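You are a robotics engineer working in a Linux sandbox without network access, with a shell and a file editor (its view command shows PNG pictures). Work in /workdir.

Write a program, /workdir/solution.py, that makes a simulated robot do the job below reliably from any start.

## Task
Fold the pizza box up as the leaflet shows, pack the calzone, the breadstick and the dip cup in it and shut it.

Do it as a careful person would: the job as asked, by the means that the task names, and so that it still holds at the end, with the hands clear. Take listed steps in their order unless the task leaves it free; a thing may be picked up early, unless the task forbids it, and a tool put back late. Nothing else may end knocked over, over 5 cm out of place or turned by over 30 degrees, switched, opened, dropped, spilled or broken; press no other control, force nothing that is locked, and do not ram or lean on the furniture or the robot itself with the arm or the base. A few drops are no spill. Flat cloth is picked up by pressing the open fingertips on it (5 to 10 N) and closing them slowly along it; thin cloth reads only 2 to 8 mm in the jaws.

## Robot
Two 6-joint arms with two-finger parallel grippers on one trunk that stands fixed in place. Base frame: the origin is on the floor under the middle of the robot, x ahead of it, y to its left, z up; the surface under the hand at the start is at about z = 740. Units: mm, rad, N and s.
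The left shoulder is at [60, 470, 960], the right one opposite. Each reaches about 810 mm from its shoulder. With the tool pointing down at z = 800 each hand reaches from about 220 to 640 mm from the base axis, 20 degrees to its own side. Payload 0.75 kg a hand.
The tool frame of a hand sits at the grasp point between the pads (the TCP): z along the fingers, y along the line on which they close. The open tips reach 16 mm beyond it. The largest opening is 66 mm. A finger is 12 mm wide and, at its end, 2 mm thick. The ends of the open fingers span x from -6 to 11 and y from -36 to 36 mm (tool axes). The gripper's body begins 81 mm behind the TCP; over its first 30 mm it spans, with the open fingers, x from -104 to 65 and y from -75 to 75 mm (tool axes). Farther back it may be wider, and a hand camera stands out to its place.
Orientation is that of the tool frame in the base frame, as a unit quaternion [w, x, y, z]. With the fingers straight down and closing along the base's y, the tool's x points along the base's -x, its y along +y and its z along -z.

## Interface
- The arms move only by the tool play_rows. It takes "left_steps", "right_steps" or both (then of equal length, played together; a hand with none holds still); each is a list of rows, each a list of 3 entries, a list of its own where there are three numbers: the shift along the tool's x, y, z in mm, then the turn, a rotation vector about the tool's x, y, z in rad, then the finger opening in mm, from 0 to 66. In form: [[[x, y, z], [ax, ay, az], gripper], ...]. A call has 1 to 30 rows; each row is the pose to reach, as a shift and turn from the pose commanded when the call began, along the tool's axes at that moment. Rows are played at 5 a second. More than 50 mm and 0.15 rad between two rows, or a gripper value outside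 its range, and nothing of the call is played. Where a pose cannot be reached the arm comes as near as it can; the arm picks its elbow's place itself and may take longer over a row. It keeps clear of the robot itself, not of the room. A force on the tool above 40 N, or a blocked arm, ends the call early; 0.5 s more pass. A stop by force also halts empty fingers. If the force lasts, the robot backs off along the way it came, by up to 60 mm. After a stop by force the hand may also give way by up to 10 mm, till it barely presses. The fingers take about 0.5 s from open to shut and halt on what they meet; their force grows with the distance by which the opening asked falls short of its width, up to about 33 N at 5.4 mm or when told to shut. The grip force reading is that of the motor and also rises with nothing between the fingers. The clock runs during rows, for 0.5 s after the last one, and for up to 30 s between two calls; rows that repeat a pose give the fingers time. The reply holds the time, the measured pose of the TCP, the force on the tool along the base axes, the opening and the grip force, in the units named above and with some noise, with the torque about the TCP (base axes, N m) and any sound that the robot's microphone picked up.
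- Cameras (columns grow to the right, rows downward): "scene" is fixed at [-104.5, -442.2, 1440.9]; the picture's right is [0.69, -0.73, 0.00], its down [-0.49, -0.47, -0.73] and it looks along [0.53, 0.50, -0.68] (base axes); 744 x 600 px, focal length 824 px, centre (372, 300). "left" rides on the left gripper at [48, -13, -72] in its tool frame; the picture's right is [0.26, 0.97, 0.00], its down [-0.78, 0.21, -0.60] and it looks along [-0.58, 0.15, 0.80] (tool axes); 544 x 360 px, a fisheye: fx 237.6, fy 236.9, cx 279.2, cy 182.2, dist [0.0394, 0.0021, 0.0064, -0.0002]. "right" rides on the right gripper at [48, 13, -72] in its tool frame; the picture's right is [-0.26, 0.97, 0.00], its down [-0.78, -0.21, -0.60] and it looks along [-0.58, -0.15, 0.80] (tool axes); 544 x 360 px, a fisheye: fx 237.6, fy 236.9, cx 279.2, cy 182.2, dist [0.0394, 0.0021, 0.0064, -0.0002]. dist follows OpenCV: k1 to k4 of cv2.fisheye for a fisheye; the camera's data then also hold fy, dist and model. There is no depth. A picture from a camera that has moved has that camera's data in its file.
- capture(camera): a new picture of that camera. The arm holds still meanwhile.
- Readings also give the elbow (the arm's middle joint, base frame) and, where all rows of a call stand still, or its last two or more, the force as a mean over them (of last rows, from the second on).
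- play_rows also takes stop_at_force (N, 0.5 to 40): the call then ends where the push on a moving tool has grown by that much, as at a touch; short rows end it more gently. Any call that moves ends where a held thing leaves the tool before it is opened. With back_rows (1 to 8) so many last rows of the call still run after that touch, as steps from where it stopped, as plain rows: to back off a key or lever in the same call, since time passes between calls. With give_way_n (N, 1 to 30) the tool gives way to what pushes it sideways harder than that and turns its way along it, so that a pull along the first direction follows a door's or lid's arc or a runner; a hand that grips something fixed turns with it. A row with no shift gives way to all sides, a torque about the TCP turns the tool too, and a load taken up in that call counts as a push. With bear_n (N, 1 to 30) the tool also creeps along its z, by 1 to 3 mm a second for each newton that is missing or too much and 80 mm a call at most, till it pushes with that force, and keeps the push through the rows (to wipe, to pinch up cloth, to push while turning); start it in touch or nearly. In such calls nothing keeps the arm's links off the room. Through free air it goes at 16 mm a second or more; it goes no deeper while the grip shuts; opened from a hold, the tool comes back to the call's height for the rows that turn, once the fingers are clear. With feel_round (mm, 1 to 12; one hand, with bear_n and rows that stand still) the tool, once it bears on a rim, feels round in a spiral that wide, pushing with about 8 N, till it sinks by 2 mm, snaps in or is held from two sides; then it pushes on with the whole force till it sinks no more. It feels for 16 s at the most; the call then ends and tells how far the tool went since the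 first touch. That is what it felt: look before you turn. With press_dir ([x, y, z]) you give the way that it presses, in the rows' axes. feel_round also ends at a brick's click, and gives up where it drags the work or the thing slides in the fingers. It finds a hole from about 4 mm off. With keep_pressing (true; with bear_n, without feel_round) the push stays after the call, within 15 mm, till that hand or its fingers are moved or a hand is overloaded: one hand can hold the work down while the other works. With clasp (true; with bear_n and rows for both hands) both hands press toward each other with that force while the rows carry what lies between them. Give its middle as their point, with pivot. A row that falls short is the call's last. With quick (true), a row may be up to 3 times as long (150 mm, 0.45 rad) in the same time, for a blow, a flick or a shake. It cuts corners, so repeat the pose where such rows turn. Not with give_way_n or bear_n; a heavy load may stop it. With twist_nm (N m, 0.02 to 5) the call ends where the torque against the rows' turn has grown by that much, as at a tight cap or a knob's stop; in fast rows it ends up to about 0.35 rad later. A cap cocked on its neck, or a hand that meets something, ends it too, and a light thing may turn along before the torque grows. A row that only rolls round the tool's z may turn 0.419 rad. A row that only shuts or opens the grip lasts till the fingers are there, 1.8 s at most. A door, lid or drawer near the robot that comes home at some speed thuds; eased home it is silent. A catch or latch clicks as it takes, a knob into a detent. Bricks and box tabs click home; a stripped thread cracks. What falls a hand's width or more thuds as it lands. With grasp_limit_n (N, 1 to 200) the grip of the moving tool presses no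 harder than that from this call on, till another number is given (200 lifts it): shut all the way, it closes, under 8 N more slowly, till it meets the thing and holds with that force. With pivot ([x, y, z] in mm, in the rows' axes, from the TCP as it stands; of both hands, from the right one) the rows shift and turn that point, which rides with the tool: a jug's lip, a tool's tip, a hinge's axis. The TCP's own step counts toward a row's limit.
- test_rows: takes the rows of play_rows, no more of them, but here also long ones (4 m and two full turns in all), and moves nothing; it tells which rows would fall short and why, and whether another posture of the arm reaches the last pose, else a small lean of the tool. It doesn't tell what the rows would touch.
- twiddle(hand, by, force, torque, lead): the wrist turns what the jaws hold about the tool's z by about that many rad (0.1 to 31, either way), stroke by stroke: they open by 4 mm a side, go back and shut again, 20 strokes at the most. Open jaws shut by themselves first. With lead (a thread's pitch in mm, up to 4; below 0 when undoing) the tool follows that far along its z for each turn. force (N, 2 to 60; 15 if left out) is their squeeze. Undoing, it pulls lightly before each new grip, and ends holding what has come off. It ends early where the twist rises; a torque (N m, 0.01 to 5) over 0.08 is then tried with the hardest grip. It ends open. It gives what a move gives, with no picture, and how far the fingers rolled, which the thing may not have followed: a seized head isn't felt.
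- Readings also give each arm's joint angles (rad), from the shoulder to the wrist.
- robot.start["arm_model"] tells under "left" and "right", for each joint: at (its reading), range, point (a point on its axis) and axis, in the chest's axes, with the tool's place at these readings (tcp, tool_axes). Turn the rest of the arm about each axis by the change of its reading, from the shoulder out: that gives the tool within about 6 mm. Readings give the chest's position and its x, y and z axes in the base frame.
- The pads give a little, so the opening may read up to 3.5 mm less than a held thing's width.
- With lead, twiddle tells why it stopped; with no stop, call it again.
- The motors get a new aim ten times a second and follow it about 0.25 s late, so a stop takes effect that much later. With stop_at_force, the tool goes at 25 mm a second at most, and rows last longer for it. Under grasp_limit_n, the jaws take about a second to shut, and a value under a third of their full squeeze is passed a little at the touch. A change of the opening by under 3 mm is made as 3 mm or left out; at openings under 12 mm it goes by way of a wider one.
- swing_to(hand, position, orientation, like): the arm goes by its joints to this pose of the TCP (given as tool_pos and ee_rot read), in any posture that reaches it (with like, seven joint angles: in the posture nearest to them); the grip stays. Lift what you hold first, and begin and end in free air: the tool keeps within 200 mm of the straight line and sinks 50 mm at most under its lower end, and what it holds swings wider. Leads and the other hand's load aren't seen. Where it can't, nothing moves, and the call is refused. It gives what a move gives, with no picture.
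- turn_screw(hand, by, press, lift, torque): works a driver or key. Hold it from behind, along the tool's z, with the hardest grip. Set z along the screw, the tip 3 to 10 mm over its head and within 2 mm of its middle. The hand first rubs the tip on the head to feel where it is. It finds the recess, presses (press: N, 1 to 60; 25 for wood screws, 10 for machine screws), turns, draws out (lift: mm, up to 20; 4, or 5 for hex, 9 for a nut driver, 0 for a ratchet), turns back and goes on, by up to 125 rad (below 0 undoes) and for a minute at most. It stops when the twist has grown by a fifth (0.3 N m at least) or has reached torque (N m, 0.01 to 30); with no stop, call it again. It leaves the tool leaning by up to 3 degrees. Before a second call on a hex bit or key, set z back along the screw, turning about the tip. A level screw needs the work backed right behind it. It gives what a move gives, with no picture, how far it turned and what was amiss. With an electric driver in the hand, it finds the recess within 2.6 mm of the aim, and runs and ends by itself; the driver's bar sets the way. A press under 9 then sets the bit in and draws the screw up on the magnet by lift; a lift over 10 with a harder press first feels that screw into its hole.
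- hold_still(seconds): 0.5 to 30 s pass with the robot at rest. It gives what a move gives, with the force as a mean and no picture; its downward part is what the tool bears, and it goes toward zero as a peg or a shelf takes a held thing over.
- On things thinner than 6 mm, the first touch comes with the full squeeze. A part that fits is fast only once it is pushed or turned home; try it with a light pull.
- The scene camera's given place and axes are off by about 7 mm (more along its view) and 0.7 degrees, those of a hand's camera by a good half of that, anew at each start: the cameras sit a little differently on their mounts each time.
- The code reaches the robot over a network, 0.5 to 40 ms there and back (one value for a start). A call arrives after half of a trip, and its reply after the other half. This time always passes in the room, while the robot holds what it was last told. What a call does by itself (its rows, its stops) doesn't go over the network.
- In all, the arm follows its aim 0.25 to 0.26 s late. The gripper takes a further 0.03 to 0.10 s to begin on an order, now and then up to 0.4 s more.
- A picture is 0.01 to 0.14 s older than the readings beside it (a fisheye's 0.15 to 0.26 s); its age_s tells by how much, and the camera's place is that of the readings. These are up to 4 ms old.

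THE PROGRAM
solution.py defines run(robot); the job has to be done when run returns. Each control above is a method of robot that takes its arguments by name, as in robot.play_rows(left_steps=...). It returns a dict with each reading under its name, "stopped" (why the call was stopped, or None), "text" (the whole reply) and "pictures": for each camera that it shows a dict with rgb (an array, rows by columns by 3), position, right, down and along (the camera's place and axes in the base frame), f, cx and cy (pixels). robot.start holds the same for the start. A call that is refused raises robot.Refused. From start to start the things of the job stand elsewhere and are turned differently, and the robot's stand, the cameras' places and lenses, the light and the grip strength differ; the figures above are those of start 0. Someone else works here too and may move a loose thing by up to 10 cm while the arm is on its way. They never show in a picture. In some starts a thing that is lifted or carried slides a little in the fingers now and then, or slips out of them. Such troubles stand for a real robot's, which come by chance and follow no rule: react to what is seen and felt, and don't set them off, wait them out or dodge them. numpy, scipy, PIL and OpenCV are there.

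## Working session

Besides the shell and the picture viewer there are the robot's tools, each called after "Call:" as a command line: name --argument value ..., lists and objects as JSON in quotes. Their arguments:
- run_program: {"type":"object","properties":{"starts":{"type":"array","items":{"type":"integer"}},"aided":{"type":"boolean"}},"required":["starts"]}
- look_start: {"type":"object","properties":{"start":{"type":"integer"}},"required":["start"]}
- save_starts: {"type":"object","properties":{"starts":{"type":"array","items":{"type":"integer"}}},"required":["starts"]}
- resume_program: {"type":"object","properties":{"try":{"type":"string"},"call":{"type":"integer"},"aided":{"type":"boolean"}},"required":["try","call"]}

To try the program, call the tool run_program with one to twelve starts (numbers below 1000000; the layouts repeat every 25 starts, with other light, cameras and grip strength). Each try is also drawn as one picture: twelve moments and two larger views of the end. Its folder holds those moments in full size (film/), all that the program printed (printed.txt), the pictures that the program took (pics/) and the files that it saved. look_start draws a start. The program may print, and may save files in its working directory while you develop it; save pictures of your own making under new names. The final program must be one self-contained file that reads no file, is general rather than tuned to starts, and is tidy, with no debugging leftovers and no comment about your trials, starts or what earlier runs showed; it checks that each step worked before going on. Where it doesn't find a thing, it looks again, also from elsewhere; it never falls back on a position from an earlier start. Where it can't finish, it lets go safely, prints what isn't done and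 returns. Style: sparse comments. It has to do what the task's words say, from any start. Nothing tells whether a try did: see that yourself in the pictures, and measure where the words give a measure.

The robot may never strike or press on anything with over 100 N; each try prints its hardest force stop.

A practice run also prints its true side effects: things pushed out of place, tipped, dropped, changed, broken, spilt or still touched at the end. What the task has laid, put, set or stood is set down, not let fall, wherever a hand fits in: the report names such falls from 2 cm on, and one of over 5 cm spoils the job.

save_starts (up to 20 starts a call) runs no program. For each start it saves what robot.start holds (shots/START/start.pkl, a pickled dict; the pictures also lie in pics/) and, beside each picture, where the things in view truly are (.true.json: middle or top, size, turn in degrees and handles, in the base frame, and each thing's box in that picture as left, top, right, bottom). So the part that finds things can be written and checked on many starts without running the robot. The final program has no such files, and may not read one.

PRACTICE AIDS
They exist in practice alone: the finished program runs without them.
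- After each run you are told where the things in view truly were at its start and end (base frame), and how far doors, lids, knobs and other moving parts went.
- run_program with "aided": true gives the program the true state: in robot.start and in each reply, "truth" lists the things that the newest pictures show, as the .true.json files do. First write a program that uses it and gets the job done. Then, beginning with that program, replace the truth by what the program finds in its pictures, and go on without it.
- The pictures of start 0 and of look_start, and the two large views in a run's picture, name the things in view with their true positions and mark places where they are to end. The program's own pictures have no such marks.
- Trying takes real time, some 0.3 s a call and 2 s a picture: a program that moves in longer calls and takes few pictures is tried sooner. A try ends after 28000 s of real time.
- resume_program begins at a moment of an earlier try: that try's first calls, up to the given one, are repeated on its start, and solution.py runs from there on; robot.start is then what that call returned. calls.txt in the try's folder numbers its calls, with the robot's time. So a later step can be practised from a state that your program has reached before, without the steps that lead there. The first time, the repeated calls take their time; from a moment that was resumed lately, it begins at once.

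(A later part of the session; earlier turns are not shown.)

Call:
run_program --starts '[426,427,429,430,432,433,435,437]' --aided false

```text
start 426: the program ran to its end; ended at 1255 s after 560 calls; force stops 1, the hardest at 40 N; side effects: none; picture: runs/116_start426/film.png
truly, at the start (base frame, mm): pizza box middle [447.0, 127.0, 741.0], turned 39.0 degrees; calzone middle [372.0, -224.0, 761.0], turned -71.0 degrees; pizza box inside top [446.0, 128.0, 743.0], turned 39.0 degrees; breadstick middle [456.0, -207.0, 760.0], turned -84.0 degrees; dip cup middle [534.0, -190.0, 762.0], turned -68.0 degrees; serving board middle [456.0, -207.0, 745.0], turned -78.0 degrees; pizza box left front ear middle [434.0, -35.0, 741.0], turned to -0.0 degrees (shut 90.0, open 0.0); pizza box left back ear middle [286.0, 147.0, 741.0], turned to 0.0 degrees (shut 90.0, open 0.0); pizza box left side middle [360.0, 56.0, 741.0], turned to 0.0 degrees (shut 90.0, open 0.0); pizza box left lid wing middle [221.0, 243.0, 741.0], turned to 0.0 degrees (shut 90.0, open 0.0); pizza box back wall middle [373.0, 218.0, 741.0], turned to -0.0 degrees (shut 90.0, open 0.0); pizza box inner wall middle [557.0, -9.0, 741.0], turned to 0.0 degrees (shut 90.0, open 0.0); pizza box wall top middle [539.0, 13.0, 741.0], turned to -0.0 degrees (shut 90.0, open 0.0); pizza box front wall middle [521.0, 36.0, 741.0], turned to -0.0 degrees (shut 90.0, open 0.0); pizza box lid middle [302.0, 305.0, 741.0], turned to -0.0 degrees (shut 90.0, open 0.0); pizza box right back ear middle [460.0, 288.0, 741.0], turned to 0.0 degrees (shut 90.0, open 0.0)
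truly, at the end (base frame, mm): pizza box back wall middle [381.0, 181.0, 767.0], turned to 87.6 degrees (shut 90.0, open 0.0); serving board middle [456.0, -207.0, 745.0], turned -78.0 degrees; pizza box lid middle [381.0, 95.0, 791.0], turned to 93.6 degrees (shut 90.0, open 0.0); pizza box left lid wing middle [299.0, 92.0, 771.0], turned to 89.9 degrees (shut 90.0, open 0.0); pizza box left side middle [294.0, 88.0, 767.0], turned to 89.5 degrees (shut 90.0, open 0.0); pizza box right lid wing middle [463.0, 92.0, 771.0], turned to 88.5 degrees (shut 90.0, open 0.0); pizza box right side middle [467.0, 88.0, 767.0], turned to 89.5 degrees (shut 90.0, open 0.0)
truly, parts that move: pizza box left front ear turns from 90 (shut) to 0 (open) degrees: -0 at the start, -78.8 to 143.1 on the way, 89.6 at the end; pizza box left back ear turns from 90 (shut) to 0 (open) degrees: 0 at the start, -78.8 to 142.3 on the way, 89.5 at the end; pizza box left side turns from 90 (shut) to 0 (open) degrees: 0 at the start, 0 to 163.3 on the way, 89.5 at the end; pizza box left lid wing turns from 90 (shut) to 0 (open) degrees: 0 at the start, 0 to 172 on the way, 89.9 at the end; pizza box back wall turns from 90 (shut) to 0 (open) degrees: -0 at the start, -1.1 to 90.5 on the way, 87.6 at the end; pizza box inner wall turns from 90 (shut) to 0 (open) degrees: 0 at the start, 0 to 104.1 on the way, 88.9 at the end; pizza box wall top turns from 90 (shut) to 0 (open) degrees: -0 at the start, -0.3 to 95.7 on the way, 90.3 at the end; pizza box front wall turns from 90 (shut) to 0 (open) degrees: -0 at the start, -2.8 to 90.5 on the way, 89.4 at the end
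The box is folded, packed and shut.

start 427: the program ran to its end; ended at 1281 s after 572 calls; force stops 0; side effects: none; picture: runs/116_start427/film.png
truly, at the start (base frame, mm): pizza box middle [382.0, 43.0, 741.0], turned -19.0 degrees; calzone middle [368.0, -244.0, 761.0], turned -88.0 degrees; pizza box inside top [382.0, 45.0, 743.0], turned -19.0 degrees; breadstick middle [453.0, -251.0, 760.0], turned -101.0 degrees; dip cup middle [533.0, -258.0, 762.0], turned -85.0 degrees; serving board middle [453.0, -251.0, 745.0], turned -95.0 degrees; pizza box left side middle [275.0, 79.0, 741.0], turned to 0.0 degrees (shut 90.0, open 0.0); pizza box back wall middle [419.0, 154.0, 741.0], turned to -0.0 degrees (shut 90.0, open 0.0); pizza box left back ear middle [313.0, 190.0, 741.0], turned to 0.0 degrees (shut 90.0, open 0.0); pizza box front wall middle [344.0, -68.0, 741.0], turned to -0.0 degrees (shut 90.0, open 0.0); pizza box left front ear middle [238.0, -32.0, 741.0], turned to -0.0 degrees (shut 90.0, open 0.0); pizza box right side middle [488.0, 7.0, 741.0], turned to 0.0 degrees (shut 90.0, open 0.0); pizza box wall top middle [335.0, -95.0, 741.0], turned to -0.0 degrees (shut 90.0, open 0.0); pizza box right back ear middle [525.0, 118.0, 741.0], turned to 0.0 degrees (shut 90.0, open 0.0); pizza box inner wall middle [326.0, -122.0, 741.0], turned to 0.0 degrees (shut 90.0, open 0.0); pizza box lid middle [455.0, 260.0, 741.0], turned to 0.0 degrees (shut 90.0, open 0.0)
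truly, at the end (base frame, mm): serving board middle [453.0, -251.0, 745.0], turned -95.0 degrees; pizza box back wall middle [388.0, 183.0, 767.0], turned to 87.6 degrees (shut 90.0, open 0.0); pizza box lid middle [385.0, 97.0, 791.0], turned to 93.7 degrees (shut 90.0, open 0.0); pizza box left lid wing middle [303.0, 97.0, 771.0], turned to 89.2 degrees (shut 90.0, open 0.0); pizza box left side middle [298.0, 93.0, 767.0], turned to 89.5 degrees (shut 90.0, open 0.0); pizza box right side middle [471.0, 87.0, 767.0], turned to 89.5 degrees (shut 90.0, open 0.0)
truly, parts that move: pizza box left side turns from 90 (shut) to 0 (open) degrees: 0 at the start, 0 to 163.3 on the way, 89.5 at the end; pizza box back wall turns from 90 (shut) to 0 (open) degrees: -0 at the start, -1.9 to 90.5 on the way, 87.6 at the end; pizza box left back ear turns from 90 (shut) to 0 (open) degrees: 0 at the start, -78.8 to 144.1 on the way, 89.4 at the end; pizza box front wall turns from 90 (shut) to 0 (open) degrees: -0 at the start, -3.5 to 90.5 on the way, 89.4 at the end; pizza box left front ear turns from 90 (shut) to 0 (open) degrees: -0 at the start, -78.8 to 143.1 on the way, 89.6 at the end; pizza box right side turns from 90 (shut) to 0 (open) degrees: 0 at the start, 0 to 161.9 on the way, 89.5 at the end; pizza box wall top turns from 90 (shut) to 0 (open) degrees: -0 at the start, -0.1 to 97.3 on the way, 90.8 at the end; pizza box right back ear turns from 90 (shut) to 0 (open) degrees: 0 at the start, -73.4 to 142.1 on the way, 89.5 at the end
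The box is folded, packed and shut.

start 429: the program ran to its end; ended at 1380 s after 616 calls; force stops 1, the hardest at 43 N; side effects: none; picture: runs/116_start429/film.png
truly, at the start (base frame, mm): pizza box middle [412.0, 115.0, 741.0], turned 11.0 degrees; calzone middle [512.0, -184.0, 761.0], turned -96.0 degrees; pizza box inside top [412.0, 117.0, 743.0], turned 11.0 degrees; breadstick middle [595.0, -203.0, 760.0], turned -109.0 degrees; dip cup middle [673.0, -222.0, 762.0], turned -93.0 degrees; pizza box left side middle [302.0, 94.0, 741.0], turned to 0.0 degrees (shut 90.0, open 0.0); pizza box left back ear middle [281.0, 209.0, 741.0], turned to 0.0 degrees (shut 90.0, open 0.0); pizza box back wall middle [391.0, 230.0, 741.0], turned to -0.0 degrees (shut 90.0, open 0.0); pizza box left front ear middle [324.0, -21.0, 741.0], turned to -0.0 degrees (shut 90.0, open 0.0); serving board middle [595.0, -203.0, 745.0], turned -103.0 degrees; pizza box front wall middle [434.0, 0.0, 741.0], turned to -0.0 degrees (shut 90.0, open 0.0); pizza box wall top middle [439.0, -29.0, 741.0], turned to -0.0 degrees (shut 90.0, open 0.0); pizza box right side middle [523.0, 136.0, 741.0], turned to 0.0 degrees (shut 90.0, open 0.0); pizza box inner wall middle [445.0, -57.0, 741.0], turned to -0.0 degrees (shut 90.0, open 0.0); pizza box left lid wing middle [269.0, 325.0, 741.0], turned to 0.0 degrees (shut 90.0, open 0.0); pizza box right back ear middle [501.0, 250.0, 741.0], turned to 0.0 degrees (shut 90.0, open 0.0)
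truly, at the end (base frame, mm): pizza box back wall middle [380.0, 189.0, 767.0], turned to 87.6 degrees (shut 90.0, open 0.0); pizza box right back ear middle [438.0, 186.0, 767.0], turned to 89.5 degrees (shut 90.0, open 0.0); pizza box lid middle [381.0, 104.0, 790.0], turned to 94.3 degrees (shut 90.0, open 0.0); pizza box left lid wing middle [299.0, 100.0, 770.0], turned to 89.5 degrees (shut 90.0, open 0.0); pizza box left side middle [295.0, 96.0, 767.0], turned to 89.6 degrees (shut 90.0, open 0.0); serving board middle [595.0, -204.0, 745.0], turned -103.0 degrees; pizza box right lid wing middle [464.0, 102.0, 770.0], turned to 89.0 degrees (shut 90.0, open 0.0); pizza box right side middle [468.0, 97.0, 767.0], turned to 89.6 degrees (shut 90.0, open 0.0)
truly, parts that move: pizza box left side turns from 90 (shut) to 0 (open) degrees: 0 at the start, 0 to 163.1 on the way, 89.6 at the end; pizza box left back ear turns from 90 (shut) to 0 (open) degrees: 0 at the start, -78.8 to 142.6 on the way, 89.5 at the end; pizza box back wall turns from 90 (shut) to 0 (open) degrees: -0 at the start, -1.8 to 90.5 on the way, 87.6 at the end; pizza box left front ear turns from 90 (shut) to 0 (open) degrees: -0 at the start, -78.8 to 150.8 on the way, 89.6 at the end; pizza box front wall turns from 90 (shut) to 0 (open) degrees: -0 at the start, -5.2 to 90.5 on the way, 89.4 at the end; pizza box wall top turns from 90 (shut) to 0 (open) degrees: -0 at the start, -0 to 96.3 on the way, 88.7 at the end; pizza box right side turns from 90 (shut) to 0 (open) degrees: 0 at the start, 0 to 162.3 on the way, 89.6 at the end; pizza box inner wall turns from 90 (shut) to 0 (open) degrees: -0 at the start, -0 to 100.3 on the way, 90.5 at the end
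The box is folded, packed and shut.

start 430: the program ran to its end; ended at 1364 s after 615 calls; force stops 1, the hardest at 40 N; side effects: none; picture: runs/116_start430/film.png
truly, at the start (base frame, mm): pizza box middle [321.0, 192.0, 741.0], turned 21.0 degrees; calzone middle [613.0, -174.0, 761.0], turned 83.0 degrees; pizza box inside top [321.0, 193.0, 743.0], turned 21.0 degrees; breadstick middle [530.0, -153.0, 760.0], turned 70.0 degrees; dip cup middle [453.0, -133.0, 762.0], turned 86.0 degrees; pizza box right side middle [426.0, 232.0, 741.0], turned to 0.0 degrees (shut 90.0, open 0.0); pizza box front wall middle [364.0, 82.0, 741.0], turned to -0.0 degrees (shut 90.0, open 0.0); pizza box right front ear middle [468.0, 123.0, 741.0], turned to -0.0 degrees (shut 90.0, open 0.0); pizza box wall top middle [374.0, 55.0, 741.0], turned to -0.0 degrees (shut 90.0, open 0.0); pizza box back wall middle [279.0, 301.0, 741.0], turned to -0.0 degrees (shut 90.0, open 0.0); pizza box inner wall middle [384.0, 29.0, 741.0], turned to -0.0 degrees (shut 90.0, open 0.0); pizza box right back ear middle [383.0, 341.0, 741.0], turned to 0.0 degrees (shut 90.0, open 0.0); pizza box left side middle [217.0, 151.0, 741.0], turned to 0.0 degrees (shut 90.0, open 0.0); pizza box left front ear middle [259.0, 42.0, 741.0], turned to -0.0 degrees (shut 90.0, open 0.0); pizza box left back ear middle [175.0, 260.0, 741.0], turned to 0.0 degrees (shut 90.0, open 0.0); leaflet middle [689.0, 177.0, 873.0], turned -87.0 degrees
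truly, at the end (base frame, mm): pizza box middle [380.0, 92.0, 741.0], turned 0.0 degrees; pizza box back wall middle [379.0, 184.0, 767.0], turned to 87.5 degrees (shut 90.0, open 0.0); pizza box lid middle [380.0, 99.0, 793.0], turned to 92.4 degrees (shut 90.0, open 0.0); pizza box left lid wing middle [297.0, 95.0, 773.0], turned to 88.6 degrees (shut 90.0, open 0.0); pizza box left side middle [293.0, 91.0, 767.0], turned to 89.6 degrees (shut 90.0, open 0.0); serving board middle [530.0, -153.0, 745.0], turned 76.0 degrees; pizza box right lid wing middle [462.0, 96.0, 773.0], turned to 88.7 degrees (shut 90.0, open 0.0); pizza box right side middle [466.0, 92.0, 767.0], turned to 89.5 degrees (shut 90.0, open 0.0)
truly, parts that move: pizza box right side turns from 90 (shut) to 0 (open) degrees: 0 at the start, 0 to 161.1 on the way, 89.5 at the end; pizza box front wall turns from 90 (shut) to 0 (open) degrees: -0 at the start, -6.2 to 90.5 on the way, 89.4 at the end; pizza box right front ear turns from 90 (shut) to 0 (open) degrees: -0 at the start, -69.8 to 144.1 on the way, 89.6 at the end; pizza box wall top turns from 90 (shut) to 0 (open) degrees: -0 at the start, -0.2 to 95.9 on the way, 90.7 at the end; pizza box back wall turns from 90 (shut) to 0 (open) degrees: -0 at the start, -1.9 to 90.5 on the way, 87.5 at the end; pizza box inner wall turns from 90 (shut) to 0 (open) degrees: -0 at the start, -0 to 109.9 on the way, 88.5 at the end; pizza box right back ear turns from 90 (shut) to 0 (open) degrees: 0 at the start, -70 to 141.8 on the way, 89.4 at the end; pizza box left side turns from 90 (shut) to 0 (open) degrees: 0 at the start, 0 to 162.7 on the way, 89.6 at the end
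The box is folded, packed and shut.

start 432: the program ran to its end; ended at 1306 s after 574 calls; force stops 1, the hardest at 40 N; side effects: none; picture: runs/116_start432/film.png
truly, at the start (base frame, mm): pizza box middle [483.0, 43.0, 742.0], turned 2.0 degrees; calzone middle [444.0, -265.0, 761.0], turned 104.0 degrees; pizza box inside top [483.0, 45.0, 743.0], turned 2.0 degrees; breadstick middle [360.0, -276.0, 760.0], turned 91.0 degrees; dip cup middle [280.0, -286.0, 762.0], turned 107.0 degrees; serving board middle [360.0, -276.0, 745.0], turned 97.0 degrees; pizza box left side middle [371.0, 39.0, 742.0], turned to -0.0 degrees (shut 90.0, open 0.0); pizza box inner wall middle [489.0, -131.0, 741.0], turned to 0.0 degrees (shut 90.0, open 0.0); pizza box left front ear middle [375.0, -78.0, 742.0], turned to -0.0 degrees (shut 90.0, open 0.0); pizza box left back ear middle [366.0, 156.0, 742.0], turned to 0.0 degrees (shut 90.0, open 0.0); pizza box wall top middle [488.0, -103.0, 742.0], turned to 0.0 degrees (shut 90.0, open 0.0); pizza box front wall middle [487.0, -74.0, 742.0], turned to 0.0 degrees (shut 90.0, open 0.0); pizza box back wall middle [478.0, 160.0, 742.0], turned to -0.0 degrees (shut 90.0, open 0.0); pizza box left lid wing middle [372.0, 272.0, 741.0], turned to 0.0 degrees (shut 90.0, open 0.0); pizza box right front ear middle [599.0, -70.0, 742.0], turned to 0.0 degrees (shut 90.0, open 0.0); pizza box right side middle [595.0, 48.0, 742.0], turned to -0.0 degrees (shut 90.0, open 0.0)
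truly, at the end (base frame, mm): serving board middle [360.0, -276.0, 745.0], turned 97.0 degrees; scrap tray middle [320.0, 660.0, 751.0], turned -90.0 degrees; pizza box back wall middle [366.0, 181.0, 767.0], turned to 87.6 degrees (shut 90.0, open 0.0); pizza box right back ear middle [424.0, 179.0, 767.0], turned to 89.5 degrees (shut 90.0, open 0.0); pizza box lid middle [369.0, 95.0, 791.0], turned to 93.6 degrees (shut 90.0, open 0.0); pizza box left lid wing middle [287.0, 90.0, 771.0], turned to 89.3 degrees (shut 90.0, open 0.0); pizza box left side middle [282.0, 86.0, 767.0], turned to 89.4 degrees (shut 90.0, open 0.0); pizza box right lid wing middle [451.0, 95.0, 771.0], turned to 88.1 degrees (shut 90.0, open 0.0); pizza box right side middle [456.0, 91.0, 767.0], turned to 89.4 degrees (shut 90.0, open 0.0)
truly, parts that move: pizza box left side turns from 90 (shut) to 0 (open) degrees: -0 at the start, -0 to 163.4 on the way, 89.4 at the end; pizza box inner wall turns from 90 (shut) to 0 (open) degrees: 0 at the start, 0 to 110.3 on the way, 88.7 at the end; pizza box left front ear turns from 90 (shut) to 0 (open) degrees: -0 at the start, -78.8 to 141.4 on the way, 89.6 at the end; pizza box left back ear turns from 90 (shut) to 0 (open) degrees: 0 at the start, -78.8 to 142.9 on the way, 89.5 at the end; pizza box wall top turns from 90 (shut) to 0 (open) degrees: 0 at the start, -0.1 to 96.8 on the way, 90.5 at the end; pizza box front wall turns from 90 (shut) to 0 (open) degrees: 0 at the start, -5 to 90.5 on the way, 89.4 at the end; pizza box back wall turns from 90 (shut) to 0 (open) degrees: -0 at the start, -1.9 to 90.5 on the way, 87.6 at the end; pizza box left lid wing turns from 90 (shut) to 0 (open) degrees: 0 at the start, 0 to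 172 on the way, 89.3 at the end
The box is folded, packed and shut.

start 433: the program ran to its end; ended at 1331 s after 572 calls; force stops 0; side effects: none; picture: runs/116_start433/film.png
truly, at the start (base frame, mm): pizza box middle [338.0, 118.0, 741.0], turned 3.0 degrees; calzone middle [303.0, -161.0, 761.0], turned -88.0 degrees; pizza box inside top [338.0, 119.0, 743.0], turned 3.0 degrees; breadstick middle [388.0, -168.0, 760.0], turned -101.0 degrees; dip cup middle [468.0, -175.0, 762.0], turned -85.0 degrees; pizza box front wall middle [343.0, 1.0, 741.0], turned to -0.0 degrees (shut 90.0, open 0.0); pizza box wall top middle [344.0, -28.0, 741.0], turned to -0.0 degrees (shut 90.0, open 0.0); pizza box left side middle [226.0, 113.0, 741.0], turned to 0.0 degrees (shut 90.0, open 0.0); pizza box right side middle [450.0, 123.0, 741.0], turned to 0.0 degrees (shut 90.0, open 0.0); pizza box inner wall middle [345.0, -57.0, 741.0], turned to 0.0 degrees (shut 90.0, open 0.0); pizza box left front ear middle [231.0, -5.0, 741.0], turned to -0.0 degrees (shut 90.0, open 0.0); pizza box right front ear middle [455.0, 5.0, 741.0], turned to -0.0 degrees (shut 90.0, open 0.0); serving board middle [388.0, -168.0, 745.0], turned -95.0 degrees; pizza box back wall middle [333.0, 235.0, 741.0], turned to -0.0 degrees (shut 90.0, open 0.0); pizza box left back ear middle [221.0, 230.0, 741.0], turned to 0.0 degrees (shut 90.0, open 0.0); pizza box right back ear middle [445.0, 239.0, 741.0], turned to 0.0 degrees (shut 90.0, open 0.0)
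truly, at the end (base frame, mm): pizza box left back ear middle [324.0, 187.0, 767.0], turned to 89.4 degrees (shut 90.0, open 0.0); pizza box back wall middle [383.0, 191.0, 767.0], turned to 87.6 degrees (shut 90.0, open 0.0); pizza box right back ear middle [441.0, 186.0, 767.0], turned to 89.5 degrees (shut 90.0, open 0.0); serving board middle [388.0, -168.0, 745.0], turned -95.0 degrees; pizza box lid middle [382.0, 105.0, 792.0], turned to 92.9 degrees (shut 90.0, open 0.0); pizza box left lid wing middle [300.0, 102.0, 772.0], turned to 89.6 degrees (shut 90.0, open 0.0); pizza box left side middle [295.0, 99.0, 767.0], turned to 89.3 degrees (shut 90.0, open 0.0); leaflet middle [678.0, 289.0, 873.0], turned -76.0 degrees; pizza box right lid wing middle [465.0, 101.0, 772.0], turned to 87.9 degrees (shut 90.0, open 0.0); pizza box right side middle [469.0, 97.0, 767.0], turned to 89.3 degrees (shut 90.0, open 0.0)
truly, parts that move: pizza box front wall turns from 90 (shut) to 0 (open) degrees: -0 at the start, -3.1 to 90.5 on the way, 89.4 at the end; pizza box wall top turns from 90 (shut) to 0 (open) degrees: -0 at the start, -0 to 96.5 on the way, 90.3 at the end; pizza box left side turns from 90 (shut) to 0 (open) degrees: 0 at the start, 0 to 163.4 on the way, 89.3 at the end; pizza box right side turns from 90 (shut) to 0 (open) degrees: 0 at the start, 0 to 163.1 on the way, 89.3 at the end; pizza box inner wall turns from 90 (shut) to 0 (open) degrees: 0 at the start, 0 to 110 on the way, 88.9 at the end; pizza box left front ear turns from 90 (shut) to 0 (open) degrees: -0 at the start, -78.8 to 142.4 on the way, 89.6 at the end; pizza box right front ear turns from 90 (shut) to 0 (open) degrees: -0 at the start, -78.6 to 143.6 on the way, 89.6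 at the end; pizza box back wall turns from 90 (shut) to 0 (open) degrees: -0 at the start, -2.3 to 90.5 on the way, 87.6 at the end
The box is folded, packed and shut.

start 435: the program ran to its end; ended at 1248 s after 545 calls; force stops 1, the hardest at 40 N; side effects: none; picture: runs/116_start435/film.png
truly, at the start (base frame, mm): pizza box middle [375.0, 162.0, 741.0], turned 44.0 degrees; calzone middle [547.0, -125.0, 761.0], turned 120.0 degrees; pizza box inside top [374.0, 164.0, 743.0], turned 44.0 degrees; breadstick middle [469.0, -158.0, 760.0], turned 107.0 degrees; dip cup middle [395.0, -189.0, 762.0], turned 123.0 degrees; serving board middle [469.0, -158.0, 745.0], turned 113.0 degrees; pizza box left front ear middle [377.0, 0.0, 741.0], turned to -0.0 degrees (shut 90.0, open 0.0); pizza box inner wall middle [497.0, 37.0, 741.0], turned to 0.0 degrees (shut 90.0, open 0.0); pizza box left side middle [295.0, 84.0, 741.0], turned to 0.0 degrees (shut 90.0, open 0.0); pizza box wall top middle [477.0, 58.0, 741.0], turned to -0.0 degrees (shut 90.0, open 0.0); pizza box front wall middle [457.0, 78.0, 741.0], turned to -0.0 degrees (shut 90.0, open 0.0); pizza box back wall middle [293.0, 246.0, 741.0], turned to -0.0 degrees (shut 90.0, open 0.0); pizza box left back ear middle [214.0, 168.0, 741.0], turned to 0.0 degrees (shut 90.0, open 0.0); pizza box right side middle [456.0, 241.0, 741.0], turned to -0.0 degrees (shut 90.0, open 0.0); pizza box right back ear middle [374.0, 324.0, 741.0], turned to 0.0 degrees (shut 90.0, open 0.0); pizza box right front ear middle [537.0, 156.0, 741.0], turned to -0.0 degrees (shut 90.0, open 0.0)
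truly, at the end (base frame, mm): pizza box back wall middle [386.0, 176.0, 767.0], turned to 87.6 degrees (shut 90.0, open 0.0); scrap tray middle [320.0, 710.0, 751.0], turned -90.0 degrees; serving board middle [469.0, -158.0, 745.0], turned 113.0 degrees; pizza box lid middle [384.0, 91.0, 791.0], turned to 93.6 degrees (shut 90.0, open 0.0); pizza box left lid wing middle [301.0, 90.0, 771.0], turned to 88.8 degrees (shut 90.0, open 0.0); pizza box left side middle [297.0, 86.0, 767.0], turned to 89.5 degrees (shut 90.0, open 0.0); leaflet middle [675.0, 256.0, 873.0], turned -76.0 degrees; pizza box right lid wing middle [466.0, 85.0, 771.0], turned to 88.7 degrees (shut 90.0, open 0.0); pizza box right side middle [470.0, 81.0, 767.0], turned to 89.4 degrees (shut 90.0, open 0.0)
truly, parts that move: pizza box left front ear turns from 90 (shut) to 0 (open) degrees: -0 at the start, -78.8 to 143.6 on the way, 89.6 at the end; pizza box inner wall turns from 90 (shut) to 0 (open) degrees: 0 at the start, 0 to 110.2 on the way, 88.5 at the end; pizza box left side turns from 90 (shut) to 0 (open) degrees: 0 at the start, 0 to 163.3 on the way, 89.5 at the end; pizza box wall top turns from 90 (shut) to 0 (open) degrees: -0 at the start, -0.3 to 97.3 on the way, 90.7 at the end; pizza box front wall turns from 90 (shut) to 0 (open) degrees: -0 at the start, -6.9 to 90.5 on the way, 89.4 at the end; pizza box back wall turns from 90 (shut) to 0 (open) degrees: -0 at the start, -1.9 to 90.5 on the way, 87.6 at the end; pizza box left back ear turns from 90 (shut) to 0 (open) degrees: 0 at the start, -78.8 to 149.3 on the way, 89.4 at the end; pizza box right side turns from 90 (shut) to 0 (open) degrees: -0 at the start, -0 to 161.6 on the way, 89.4 at the end
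The box is folded, packed and shut.

start 437: the program ran to its end; ended at 1305 s after 583 calls; force stops 0; side effects: none; picture: runs/116_start437/film.png
truly, at the start (base frame, mm): pizza box middle [405.0, 228.0, 741.0], turned 7.0 degrees; calzone middle [531.0, -136.0, 761.0], turned 95.0 degrees; pizza box inside top [405.0, 230.0, 743.0], turned 7.0 degrees; breadstick middle [446.0, -133.0, 760.0], turned 82.0 degrees; dip cup middle [366.0, -131.0, 762.0], turned 98.0 degrees; serving board middle [446.0, -133.0, 745.0], turned 88.0 degrees; pizza box left side middle [294.0, 215.0, 741.0], turned to 0.0 degrees (shut 90.0, open 0.0); pizza box front wall middle [419.0, 112.0, 741.0], turned to -0.0 degrees (shut 90.0, open 0.0); pizza box left front ear middle [308.0, 98.0, 741.0], turned to -0.0 degrees (shut 90.0, open 0.0); pizza box inner wall middle [426.0, 55.0, 741.0], turned to 0.0 degrees (shut 90.0, open 0.0); pizza box wall top middle [423.0, 83.0, 741.0], turned to -0.0 degrees (shut 90.0, open 0.0); pizza box right side middle [516.0, 242.0, 741.0], turned to 0.0 degrees (shut 90.0, open 0.0); pizza box back wall middle [391.0, 345.0, 741.0], turned to -0.0 degrees (shut 90.0, open 0.0); pizza box right front ear middle [530.0, 125.0, 741.0], turned to -0.0 degrees (shut 90.0, open 0.0); pizza box left back ear middle [280.0, 331.0, 741.0], turned to 0.0 degrees (shut 90.0, open 0.0); pizza box right back ear middle [502.0, 358.0, 741.0], turned to 0.0 degrees (shut 90.0, open 0.0)
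truly, at the end (base frame, mm): pizza box back wall middle [368.0, 189.0, 767.0], turned to 87.5 degrees (shut 90.0, open 0.0); pizza box left back ear middle [310.0, 185.0, 767.0], turned to 89.4 degrees (shut 90.0, open 0.0); pizza box lid middle [367.0, 103.0, 792.0], turned to 92.8 degrees (shut 90.0, open 0.0); scrap tray middle [370.0, 760.0, 751.0], turned -90.0 degrees; pizza box left lid wing middle [285.0, 101.0, 772.0], turned to 89.0 degrees (shut 90.0, open 0.0); serving board middle [446.0, -133.0, 745.0], turned 88.0 degrees; pizza box left side middle [281.0, 97.0, 767.0], turned to 89.5 degrees (shut 90.0, open 0.0); pizza box right side middle [454.0, 96.0, 767.0], turned to 89.3 degrees (shut 90.0, open 0.0)
truly, parts that move: pizza box left side turns from 90 (shut) to 0 (open) degrees: 0 at the start, 0 to 163.2 on the way, 89.5 at the end; pizza box front wall turns from 90 (shut) to 0 (open) degrees: -0 at the start, -3 to 90.5 on the way, 89.4 at the end; pizza box left front ear turns from 90 (shut) to 0 (open) degrees: -0 at the start, -78.8 to 142.8 on the way, 89.6 at the end; pizza box inner wall turns from 90 (shut) to 0 (open) degrees: 0 at the start, 0 to 107 on the way, 93.3 at the end; pizza box wall top turns from 90 (shut) to 0 (open) degrees: -0 at the start, -0.2 to 97.1 on the way, 85.8 at the end; pizza box right side turns from 90 (shut) to 0 (open) degrees: 0 at the start, 0 to 163.4 on the way, 89.3 at the end; pizza box back wall turns from 90 (shut) to 0 (open) degrees: -0 at the start, -1.9 to 90.5 on the way, 87.5 at the end; pizza box right front ear turns from 90 (shut) to 0 (open) degrees: -0 at the start, -78.8 to 142.4 on the way, 89.6 at the end
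The box is folded, packed and shut.
```

Call:
run_program --starts '[438,440,442,443,445,448,449]' --aided false

```text
start 438: the program ran to its end; ended at 1485 s after 684 calls; force stops 0; side effects: none; picture: runs/117_start438/film.png
truly, at the start (base frame, mm): pizza box middle [397.0, 9.0, 741.0], turned 4.0 degrees; calzone middle [331.0, -291.0, 761.0], turned -83.0 degrees; pizza box inside top [397.0, 10.0, 743.0], turned 4.0 degrees; breadstick middle [416.0, -290.0, 760.0], turned -96.0 degrees; dip cup middle [496.0, -290.0, 762.0], turned -80.0 degrees; serving board middle [416.0, -290.0, 745.0], turned -90.0 degrees; pizza box left side middle [285.0, 1.0, 741.0], turned to 0.0 degrees (shut 90.0, open 0.0); pizza box inner wall middle [408.0, -165.0, 741.0], turned to 0.0 degrees (shut 90.0, open 0.0); pizza box back wall middle [389.0, 126.0, 741.0], turned to -0.0 degrees (shut 90.0, open 0.0); pizza box left back ear middle [277.0, 118.0, 741.0], turned to 0.0 degrees (shut 90.0, open 0.0); pizza box front wall middle [405.0, -108.0, 741.0], turned to -0.0 degrees (shut 90.0, open 0.0); pizza box left front ear middle [293.0, -116.0, 741.0], turned to -0.0 degrees (shut 90.0, open 0.0); pizza box wall top middle [406.0, -137.0, 741.0], turned to -0.0 degrees (shut 90.0, open 0.0); pizza box right side middle [509.0, 16.0, 741.0], turned to 0.0 degrees (shut 90.0, open 0.0); pizza box right back ear middle [501.0, 133.0, 741.0], turned to 0.0 degrees (shut 90.0, open 0.0); pizza box right front ear middle [516.0, -101.0, 741.0], turned to -0.0 degrees (shut 90.0, open 0.0)
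truly, at the end (base frame, mm): pizza box middle [380.0, 94.0, 741.0], turned -1.0 degrees; serving board middle [416.0, -291.0, 745.0], turned -90.0 degrees; pizza box back wall middle [381.0, 187.0, 767.0], turned to 87.6 degrees (shut 90.0, open 0.0); pizza box right back ear middle [439.0, 182.0, 767.0], turned to 89.4 degrees (shut 90.0, open 0.0); pizza box lid middle [380.0, 101.0, 790.0], turned to 94.1 degrees (shut 90.0, open 0.0); pizza box left lid wing middle [298.0, 99.0, 770.0], turned to 89.5 degrees (shut 90.0, open 0.0); pizza box left side middle [293.0, 95.0, 767.0], turned to 89.6 degrees (shut 90.0, open 0.0); pizza box right lid wing middle [462.0, 97.0, 770.0], turned to 89.5 degrees (shut 90.0, open 0.0); pizza box right side middle [467.0, 93.0, 767.0], turned to 89.6 degrees (shut 90.0, open 0.0)
truly, parts that move: pizza box left side turns from 90 (shut) to 0 (open) degrees: 0 at the start, 0 to 163.5 on the way, 89.6 at the end; pizza box inner wall turns from 90 (shut) to 0 (open) degrees: 0 at the start, 0 to 105.2 on the way, 88.6 at the end; pizza box back wall turns from 90 (shut) to 0 (open) degrees: -0 at the start, -1.5 to 90.5 on the way, 87.6 at the end; pizza box left back ear turns from 90 (shut) to 0 (open) degrees: 0 at the start, -78.8 to 142.1 on the way, 89.4 at the end; pizza box front wall turns from 90 (shut) to 0 (open) degrees: -0 at the start, -5.7 to 90.5 on the way, 89.4 at the end; pizza box left front ear turns from 90 (shut) to 0 (open) degrees: -0 at the start, -78.8 to 142.5 on the way, 89.6 at the end; pizza box wall top turns from 90 (shut) to 0 (open) degrees: -0 at the start, -0.2 to 97.2 on the way, 90.6 at the end; pizza box right side turns from 90 (shut) to 0 (open) degrees: 0 at the start, 0 to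 163.3 on the way, 89.6 at the end
The box is folded, packed and shut.

start 440: the program ran to its end; ended at 1901 s after 844 calls; force stops 2, the hardest at 40 N; side effects: none; picture: runs/117_start440/film.png
truly, at the start (base frame, mm): pizza box middle [442.0, 237.0, 741.0], turned 43.0 degrees; calzone middle [391.0, -105.0, 761.0], turned -103.0 degrees; pizza box inside top [441.0, 239.0, 743.0], turned 43.0 degrees; breadstick middle [471.0, -133.0, 760.0], turned -116.0 degrees; dip cup middle [546.0, -160.0, 762.0], turned -100.0 degrees; pizza box left side middle [360.0, 160.0, 741.0], turned to 0.0 degrees (shut 90.0, open 0.0); serving board middle [471.0, -133.0, 745.0], turned -110.0 degrees; pizza box left back ear middle [280.0, 245.0, 741.0], turned to 0.0 degrees (shut 90.0, open 0.0); pizza box back wall middle [361.0, 322.0, 741.0], turned to -0.0 degrees (shut 90.0, open 0.0); pizza box left front ear middle [441.0, 75.0, 741.0], turned to -0.0 degrees (shut 90.0, open 0.0); pizza box front wall middle [523.0, 152.0, 741.0], turned to -0.0 degrees (shut 90.0, open 0.0); pizza box right side middle [523.0, 314.0, 741.0], turned to 0.0 degrees (shut 90.0, open 0.0); pizza box wall top middle [542.0, 131.0, 741.0], turned to -0.0 degrees (shut 90.0, open 0.0); pizza box left lid wing middle [208.0, 336.0, 741.0], turned to 0.0 degrees (shut 90.0, open 0.0); pizza box right back ear middle [443.0, 399.0, 741.0], turned to 0.0 degrees (shut 90.0, open 0.0); pizza box lid middle [284.0, 404.0, 741.0], turned to 0.0 degrees (shut 90.0, open 0.0)
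truly, at the end (base frame, mm): pizza box middle [378.0, 86.0, 741.0], turned -1.0 degrees; pizza box back wall middle [379.0, 179.0, 767.0], turned to 87.6 degrees (shut 90.0, open 0.0); pizza box lid middle [378.0, 93.0, 790.0], turned to 94.0 degrees (shut 90.0, open 0.0); pizza box left lid wing middle [296.0, 92.0, 770.0], turned to 89.5 degrees (shut 90.0, open 0.0); pizza box left side middle [291.0, 88.0, 767.0], turned to 89.5 degrees (shut 90.0, open 0.0); serving board middle [471.0, -133.0, 745.0], turned -109.0 degrees; pizza box right lid wing middle [460.0, 89.0, 770.0], turned to 89.6 degrees (shut 90.0, open 0.0); pizza box right side middle [464.0, 85.0, 767.0], turned to 89.5 degrees (shut 90.0, open 0.0); leaflet middle [732.0, 265.0, 873.0], turned -86.0 degrees
truly, parts that move: pizza box left side turns from 90 (shut) to 0 (open) degrees: 0 at the start, 0 to 163.2 on the way, 89.5 at the end; pizza box left back ear turns from 90 (shut) to 0 (open) degrees: 0 at the start, -78.8 to 148.6 on the way, 89.5 at the end; pizza box back wall turns from 90 (shut) to 0 (open) degrees: -0 at the start, -1.9 to 90.5 on the way, 87.6 at the end; pizza box left front ear turns from 90 (shut) to 0 (open) degrees: -0 at the start, -78.8 to 141.6 on the way, 89.6 at the end; pizza box front wall turns from 90 (shut) to 0 (open) degrees: -0 at the start, -2.5 to 90.5 on the way, 89.4 at the end; pizza box right side turns from 90 (shut) to 0 (open) degrees: 0 at the start, 0 to 162.6 on the way, 89.5 at the end; pizza box wall top turns from 90 (shut) to 0 (open) degrees: -0 at the start, -0.3 to 97.2 on the way, 89.6 at the end; pizza box left lid wing turns from 90 (shut) to 0 (open) degrees: 0 at the start, 0 to 172 on the way, 89.5 at the end
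The box is folded, packed and shut.

start 442: the program ran to its end; ended at 1474 s after 654 calls; force stops 1, the hardest at 40 N; side effects: none; picture: runs/117_start442/film.png
truly, at the start (base frame, mm): pizza box middle [393.0, 79.0, 741.0], turned 10.0 degrees; calzone middle [401.0, -242.0, 761.0], turned -85.0 degrees; pizza box inside top [393.0, 81.0, 743.0], turned 10.0 degrees; breadstick middle [486.0, -245.0, 760.0], turned -98.0 degrees; dip cup middle [566.0, -248.0, 762.0], turned -82.0 degrees; pizza box left side middle [283.0, 60.0, 741.0], turned to 0.0 degrees (shut 90.0, open 0.0); pizza box left front ear middle [303.0, -56.0, 741.0], turned to -0.0 degrees (shut 90.0, open 0.0); pizza box left back ear middle [263.0, 175.0, 741.0], turned to 0.0 degrees (shut 90.0, open 0.0); serving board middle [486.0, -245.0, 745.0], turned -92.0 degrees; pizza box front wall middle [413.0, -37.0, 741.0], turned to -0.0 degrees (shut 90.0, open 0.0); pizza box inner wall middle [423.0, -93.0, 741.0], turned to 0.0 degrees (shut 90.0, open 0.0); pizza box wall top middle [418.0, -65.0, 741.0], turned to -0.0 degrees (shut 90.0, open 0.0); pizza box back wall middle [373.0, 195.0, 741.0], turned to -0.0 degrees (shut 90.0, open 0.0); pizza box right side middle [504.0, 98.0, 741.0], turned to 0.0 degrees (shut 90.0, open 0.0); pizza box right front ear middle [523.0, -18.0, 741.0], turned to -0.0 degrees (shut 90.0, open 0.0); pizza box left lid wing middle [253.0, 291.0, 741.0], turned to 0.0 degrees (shut 90.0, open 0.0)
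truly, at the end (base frame, mm): pizza box middle [375.0, 94.0, 741.0], turned 0.0 degrees; scrap tray middle [320.0, 660.0, 751.0], turned -90.0 degrees; pizza box back wall middle [375.0, 187.0, 767.0], turned to 87.6 degrees (shut 90.0, open 0.0); serving board middle [486.0, -245.0, 745.0], turned -92.0 degrees; pizza box lid middle [375.0, 101.0, 791.0], turned to 93.2 degrees (shut 90.0, open 0.0); pizza box left lid wing middle [293.0, 99.0, 771.0], turned to 90.3 degrees (shut 90.0, open 0.0); pizza box left side middle [288.0, 95.0, 767.0], turned to 89.4 degrees (shut 90.0, open 0.0); pizza box right side middle [462.0, 94.0, 767.0], turned to 89.4 degrees (shut 90.0, open 0.0)
truly, parts that move: pizza box left side turns from 90 (shut) to 0 (open) degrees: 0 at the start, 0 to 163.4 on the way, 89.4 at the end; pizza box left front ear turns from 90 (shut) to 0 (open) degrees: -0 at the start, -78.8 to 143.2 on the way, 89.6 at the end; pizza box left back ear turns from 90 (shut) to 0 (open) degrees: 0 at the start, -78.8 to 142.4 on the way, 89.4 at the end; pizza box front wall turns from 90 (shut) to 0 (open) degrees: -0 at the start, -4.7 to 90.5 on the way, 89.4 at the end; pizza box inner wall turns from 90 (shut) to 0 (open) degrees: 0 at the start, 0 to 110.1 on the way, 90.3 at the end; pizza box wall top turns from 90 (shut) to 0 (open) degrees: -0 at the start, -0.1 to 97.1 on the way, 88.9 at the end; pizza box back wall turns from 90 (shut) to 0 (open) degrees: -0 at the start, -1.8 to 90.5 on the way, 87.6 at the end; pizza box right side turns from 90 (shut) to 0 (open) degrees: 0 at the start, 0 to 162.7 on the way, 89.4 at the end
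The box is folded, packed and shut.

start 443: the program ran to its end; ended at 1245 s after 563 calls; force stops 0; side effects: none; picture: runs/117_start443/film.png
truly, at the start (base frame, mm): pizza box middle [390.0, 94.0, 741.0], turned -2.0 degrees; calzone middle [569.0, -267.0, 761.0], turned 95.0 degrees; pizza box inside top [390.0, 96.0, 743.0], turned -2.0 degrees; breadstick middle [485.0, -264.0, 760.0], turned 82.0 degrees; dip cup middle [405.0, -262.0, 762.0], turned 98.0 degrees; pizza box left side middle [278.0, 97.0, 741.0], turned to 0.0 degrees (shut 90.0, open 0.0); serving board middle [485.0, -264.0, 745.0], turned 88.0 degrees; pizza box left back ear middle [282.0, 214.0, 741.0], turned to 0.0 degrees (shut 90.0, open 0.0); pizza box back wall middle [394.0, 211.0, 741.0], turned to -0.0 degrees (shut 90.0, open 0.0); pizza box left front ear middle [275.0, -20.0, 741.0], turned to -0.0 degrees (shut 90.0, open 0.0); pizza box front wall middle [387.0, -23.0, 741.0], turned to -0.0 degrees (shut 90.0, open 0.0); pizza box wall top middle [386.0, -52.0, 741.0], turned to -0.0 degrees (shut 90.0, open 0.0); pizza box right side middle [503.0, 91.0, 741.0], turned to 0.0 degrees (shut 90.0, open 0.0); pizza box right back ear middle [506.0, 207.0, 741.0], turned to 0.0 degrees (shut 90.0, open 0.0); pizza box inner wall middle [385.0, -80.0, 741.0], turned to 0.0 degrees (shut 90.0, open 0.0); pizza box right front ear middle [499.0, -27.0, 741.0], turned to -0.0 degrees (shut 90.0, open 0.0)
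truly, at the end (base frame, mm): pizza box back wall middle [380.0, 194.0, 767.0], turned to 87.6 degrees (shut 90.0, open 0.0); serving board middle [485.0, -264.0, 745.0], turned 88.0 degrees; pizza box right back ear middle [438.0, 190.0, 767.0], turned to 89.5 degrees (shut 90.0, open 0.0); pizza box lid middle [380.0, 108.0, 790.0], turned to 94.0 degrees (shut 90.0, open 0.0); pizza box left lid wing middle [298.0, 105.0, 770.0], turned to 89.3 degrees (shut 90.0, open 0.0); pizza box left side middle [293.0, 100.0, 767.0], turned to 89.5 degrees (shut 90.0, open 0.0); pizza box right lid wing middle [462.0, 106.0, 770.0], turned to 89.1 degrees (shut 90.0, open 0.0); pizza box right side middle [467.0, 101.0, 767.0], turned to 89.5 degrees (shut 90.0, open 0.0)
truly, parts that move: pizza box left side turns from 90 (shut) to 0 (open) degrees: 0 at the start, 0 to 163.1 on the way, 89.5 at the end; pizza box left back ear turns from 90 (shut) to 0 (open) degrees: 0 at the start, -78.8 to 149.1 on the way, 89.4 at the end; pizza box back wall turns from 90 (shut) to 0 (open) degrees: -0 at the start, -1.9 to 90.5 on the way, 87.6 at the end; pizza box left front ear turns from 90 (shut) to 0 (open) degrees: -0 at the start, -78.7 to 149.3 on the way, 89.6 at the end; pizza box front wall turns from 90 (shut) to 0 (open) degrees: -0 at the start, -6.4 to 90.5 on the way, 89.4 at the end; pizza box wall top turns from 90 (shut) to 0 (open) degrees: -0 at the start, -0.1 to 96.9 on the way, 88.4 at the end; pizza box right side turns from 90 (shut) to 0 (open) degrees: 0 at the start, 0 to 162.8 on the way, 89.5 at the end; pizza box right back ear turns from 90 (shut) to 0 (open) degrees: 0 at the start, -78.8 to 141.9 on the way, 89.5 at the end
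The box is folded, packed and shut.

start 445: the program ran to its end; ended at 1442 s after 638 calls; force stops 2, the hardest at 40 N; side effects: none; picture: runs/117_start445/film.png
truly, at the start (base frame, mm): pizza box middle [389.0, 149.0, 741.0], turned -12.0 degrees; calzone middle [540.0, -218.0, 761.0], turned 67.0 degrees; pizza box inside top [390.0, 151.0, 743.0], turned -12.0 degrees; breadstick middle [466.0, -176.0, 760.0], turned 54.0 degrees; dip cup middle [396.0, -137.0, 762.0], turned 70.0 degrees; pizza box left side middle [280.0, 173.0, 741.0], turned to 0.0 degrees (shut 90.0, open 0.0); pizza box left front ear middle [255.0, 58.0, 741.0], turned to -0.0 degrees (shut 90.0, open 0.0); pizza box front wall middle [365.0, 35.0, 741.0], turned to -0.0 degrees (shut 90.0, open 0.0); pizza box left back ear middle [304.0, 287.0, 741.0], turned to 0.0 degrees (shut 90.0, open 0.0); pizza box wall top middle [359.0, 6.0, 741.0], turned to -0.0 degrees (shut 90.0, open 0.0); pizza box back wall middle [414.0, 264.0, 741.0], turned to -0.0 degrees (shut 90.0, open 0.0); pizza box inner wall middle [353.0, -22.0, 741.0], turned to 0.0 degrees (shut 90.0, open 0.0); pizza box right side middle [499.0, 126.0, 741.0], turned to 0.0 degrees (shut 90.0, open 0.0); pizza box right front ear middle [474.0, 11.0, 741.0], turned to -0.0 degrees (shut 90.0, open 0.0); pizza box right back ear middle [523.0, 240.0, 741.0], turned to 0.0 degrees (shut 90.0, open 0.0); pizza box left lid wing middle [338.0, 398.0, 741.0], turned to 0.0 degrees (shut 90.0, open 0.0)
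truly, at the end (base frame, mm): pizza box middle [381.0, 95.0, 741.0], turned 1.0 degrees; pizza box back wall middle [380.0, 187.0, 767.0], turned to 87.6 degrees (shut 90.0, open 0.0); serving board middle [466.0, -176.0, 745.0], turned 61.0 degrees; pizza box lid middle [381.0, 102.0, 790.0], turned to 93.7 degrees (shut 90.0, open 0.0); pizza box left lid wing middle [299.0, 98.0, 770.0], turned to 89.2 degrees (shut 90.0, open 0.0); pizza box left side middle [294.0, 93.0, 767.0], turned to 89.5 degrees (shut 90.0, open 0.0); pizza box right side middle [468.0, 96.0, 767.0], turned to 89.5 degrees (shut 90.0, open 0.0)
truly, parts that move: pizza box left side turns from 90 (shut) to 0 (open) degrees: 0 at the start, 0 to 162.6 on the way, 89.5 at the end; pizza box left front ear turns from 90 (shut) to 0 (open) degrees: -0 at the start, -78.3 to 142.6 on the way, 89.6 at the end; pizza box front wall turns from 90 (shut) to 0 (open) degrees: -0 at the start, -5.4 to 90.5 on the way, 89.4 at the end; pizza box left back ear turns from 90 (shut) to 0 (open) degrees: 0 at the start, -78.4 to 143.8 on the way, 89.5 at the end; pizza box wall top turns from 90 (shut) to 0 (open) degrees: -0 at the start, -0.1 to 97.2 on the way, 89.6 at the end; pizza box back wall turns from 90 (shut) to 0 (open) degrees: -0 at the start, -1.5 to 90.5 on the way, 87.6 at the end; pizza box inner wall turns from 90 (shut) to 0 (open) degrees: 0 at the start, 0 to 110 on the way, 89.6 at the end; pizza box right side turns from 90 (shut) to 0 (open) degrees: 0 at the start, 0 to 162.8 on the way, 89.5 at the end
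The box is folded, packed and shut.

start 448: the program ran to its end; ended at 1616 s after 705 calls; force stops 0; side effects: none; picture: runs/117_start448/film.png
truly, at the start (base frame, mm): pizza box middle [321.0, 176.0, 741.0], turned -7.0 degrees; calzone middle [304.0, -124.0, 761.0], turned -86.0 degrees; pizza box inside top [321.0, 178.0, 743.0], turned -7.0 degrees; breadstick middle [389.0, -129.0, 760.0], turned -99.0 degrees; dip cup middle [469.0, -134.0, 762.0], turned -83.0 degrees; pizza box front wall middle [306.0, 60.0, 741.0], turned to -0.0 degrees (shut 90.0, open 0.0); pizza box right side middle [432.0, 162.0, 741.0], turned to 0.0 degrees (shut 90.0, open 0.0); pizza box wall top middle [302.0, 31.0, 741.0], turned to -0.0 degrees (shut 90.0, open 0.0); pizza box left side middle [210.0, 190.0, 741.0], turned to 0.0 degrees (shut 90.0, open 0.0); pizza box right front ear middle [417.0, 45.0, 741.0], turned to -0.0 degrees (shut 90.0, open 0.0); pizza box inner wall middle [298.0, 3.0, 741.0], turned to 0.0 degrees (shut 90.0, open 0.0); pizza box back wall middle [336.0, 292.0, 741.0], turned to -0.0 degrees (shut 90.0, open 0.0); pizza box left front ear middle [195.0, 74.0, 741.0], turned to -0.0 degrees (shut 90.0, open 0.0); pizza box right back ear middle [447.0, 277.0, 741.0], turned to 0.0 degrees (shut 90.0, open 0.0); pizza box left back ear middle [225.0, 306.0, 741.0], turned to 0.0 degrees (shut 90.0, open 0.0); serving board middle [389.0, -129.0, 745.0], turned -93.0 degrees
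truly, at the end (base frame, mm): pizza box middle [385.0, 89.0, 741.0], turned -1.0 degrees; pizza box back wall middle [387.0, 181.0, 767.0], turned to 87.5 degrees (shut 90.0, open 0.0); pizza box right back ear middle [445.0, 176.0, 767.0], turned to 89.4 degrees (shut 90.0, open 0.0); leaflet middle [690.0, 396.0, 873.0], turned -74.0 degrees; pizza box lid middle [385.0, 96.0, 792.0], turned to 93.0 degrees (shut 90.0, open 0.0); serving board middle [389.0, -129.0, 745.0], turned -93.0 degrees; pizza box left lid wing middle [303.0, 94.0, 772.0], turned to 89.2 degrees (shut 90.0, open 0.0); pizza box left side middle [298.0, 91.0, 767.0], turned to 89.4 degrees (shut 90.0, open 0.0); pizza box right lid wing middle [467.0, 91.0, 772.0], turned to 89.1 degrees (shut 90.0, open 0.0); pizza box right side middle [472.0, 87.0, 767.0], turned to 89.5 degrees (shut 90.0, open 0.0); scrap tray middle [320.0, 810.0, 751.0], turned -90.0 degrees
truly, parts that move: pizza box front wall turns from 90 (shut) to 0 (open) degrees: -0 at the start, -6.1 to 90.5 on the way, 89.4 at the end; pizza box right side turns from 90 (shut) to 0 (open) degrees: 0 at the start, 0 to 160.4 on the way, 89.5 at the end; pizza box wall top turns from 90 (shut) to 0 (open) degrees: -0 at the start, -0 to 97.3 on the way, 89.5 at the end; pizza box left side turns from 90 (shut) to 0 (open) degrees: 0 at the start, 0 to 163 on the way, 89.4 at the end; pizza box right front ear turns from 90 (shut) to 0 (open) degrees: -0 at the start, -66.6 to 142.6 on the way, 89.6 at the end; pizza box inner wall turns from 90 (shut) to 0 (open) degrees: 0 at the start, 0 to 110.3 on the way, 89.7 at the end; pizza box back wall turns from 90 (shut) to 0 (open) degrees: -0 at the start, -1.9 to 90.5 on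 the way, 87.5 at the end; pizza box left front ear turns from 90 (shut) to 0 (open) degrees: -0 at the start, -78.4 to 149.1 on the way, 89.6 at the end
The box is folded, packed and shut.

start 449: the program ran to its end; ended at 1349 s after 600 calls; force stops 1, the hardest at 40 N; side effects: none; picture: runs/117_start449/film.png
truly, at the start (base frame, mm): pizza box middle [491.0, 118.0, 741.0], turned -9.0 degrees; calzone middle [417.0, -189.0, 761.0], turned -77.0 degrees; pizza box inside top [491.0, 120.0, 743.0], turned -9.0 degrees; breadstick middle [502.0, -180.0, 760.0], turned -90.0 degrees; dip cup middle [581.0, -172.0, 762.0], turned -74.0 degrees; pizza box left side middle [380.0, 135.0, 741.0], turned to 0.0 degrees (shut 90.0, open 0.0); pizza box left front ear middle [362.0, 19.0, 741.0], turned to -0.0 degrees (shut 90.0, open 0.0); pizza box left back ear middle [398.0, 251.0, 741.0], turned to 0.0 degrees (shut 90.0, open 0.0); pizza box front wall middle [473.0, 2.0, 741.0], turned to -0.0 degrees (shut 90.0, open 0.0); pizza box wall top middle [468.0, -26.0, 741.0], turned to -0.0 degrees (shut 90.0, open 0.0); pizza box back wall middle [508.0, 234.0, 741.0], turned to -0.0 degrees (shut 90.0, open 0.0); pizza box inner wall middle [464.0, -54.0, 741.0], turned to 0.0 degrees (shut 90.0, open 0.0); pizza box left lid wing middle [425.0, 364.0, 741.0], turned to 0.0 degrees (shut 90.0, open 0.0); serving board middle [502.0, -180.0, 745.0], turned -84.0 degrees; pizza box right side middle [601.0, 101.0, 741.0], turned to 0.0 degrees (shut 90.0, open 0.0); pizza box right front ear middle [583.0, -15.0, 741.0], turned to -0.0 degrees (shut 90.0, open 0.0)
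truly, at the end (base frame, mm): pizza box middle [379.0, 92.0, 741.0], turned 0.0 degrees; scrap tray middle [420.0, 660.0, 751.0], turned -90.0 degrees; pizza box back wall middle [379.0, 185.0, 767.0], turned to 87.6 degrees (shut 90.0, open 0.0); pizza box right back ear middle [438.0, 180.0, 767.0], turned to 89.4 degrees (shut 90.0, open 0.0); serving board middle [502.0, -181.0, 745.0], turned -84.0 degrees; pizza box lid middle [379.0, 99.0, 790.0], turned to 93.8 degrees (shut 90.0, open 0.0); pizza box left lid wing middle [298.0, 97.0, 770.0], turned to 90.7 degrees (shut 90.0, open 0.0); pizza box left side middle [293.0, 92.0, 767.0], turned to 89.5 degrees (shut 90.0, open 0.0); pizza box right lid wing middle [460.0, 96.0, 770.0], turned to 94.1 degrees (shut 90.0, open 0.0); pizza box right side middle [466.0, 92.0, 767.0], turned to 89.5 degrees (shut 90.0, open 0.0)
truly, parts that move: pizza box left side turns from 90 (shut) to 0 (open) degrees: 0 at the start, 0 to 163.5 on the way, 89.5 at the end; pizza box left front ear turns from 90 (shut) to 0 (open) degrees: -0 at the start, -78.8 to 150.3 on the way, 89.6 at the end; pizza box left back ear turns from 90 (shut) to 0 (open) degrees: 0 at the start, -78.8 to 141.4 on the way, 89.4 at the end; pizza box front wall turns from 90 (shut) to 0 (open) degrees: -0 at the start, -6.4 to 90.5 on the way, 89.4 at the end; pizza box wall top turns from 90 (shut) to 0 (open) degrees: -0 at the start, -0.2 to 97 on the way, 89.4 at the end; pizza box back wall turns from 90 (shut) to 0 (open) degrees: -0 at the start, -1.7 to 90.5 on the way, 87.6 at the end; pizza box inner wall turns from 90 (shut) to 0 (open) degrees: 0 at the start, 0 to 110 on the way, 89.8 at the end; pizza box left lid wing turns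 from 90 (shut) to 0 (open) degrees: 0 at the start, 0 to 172 on the way, 90.7 at the end
The box is folded, packed and shut.
```

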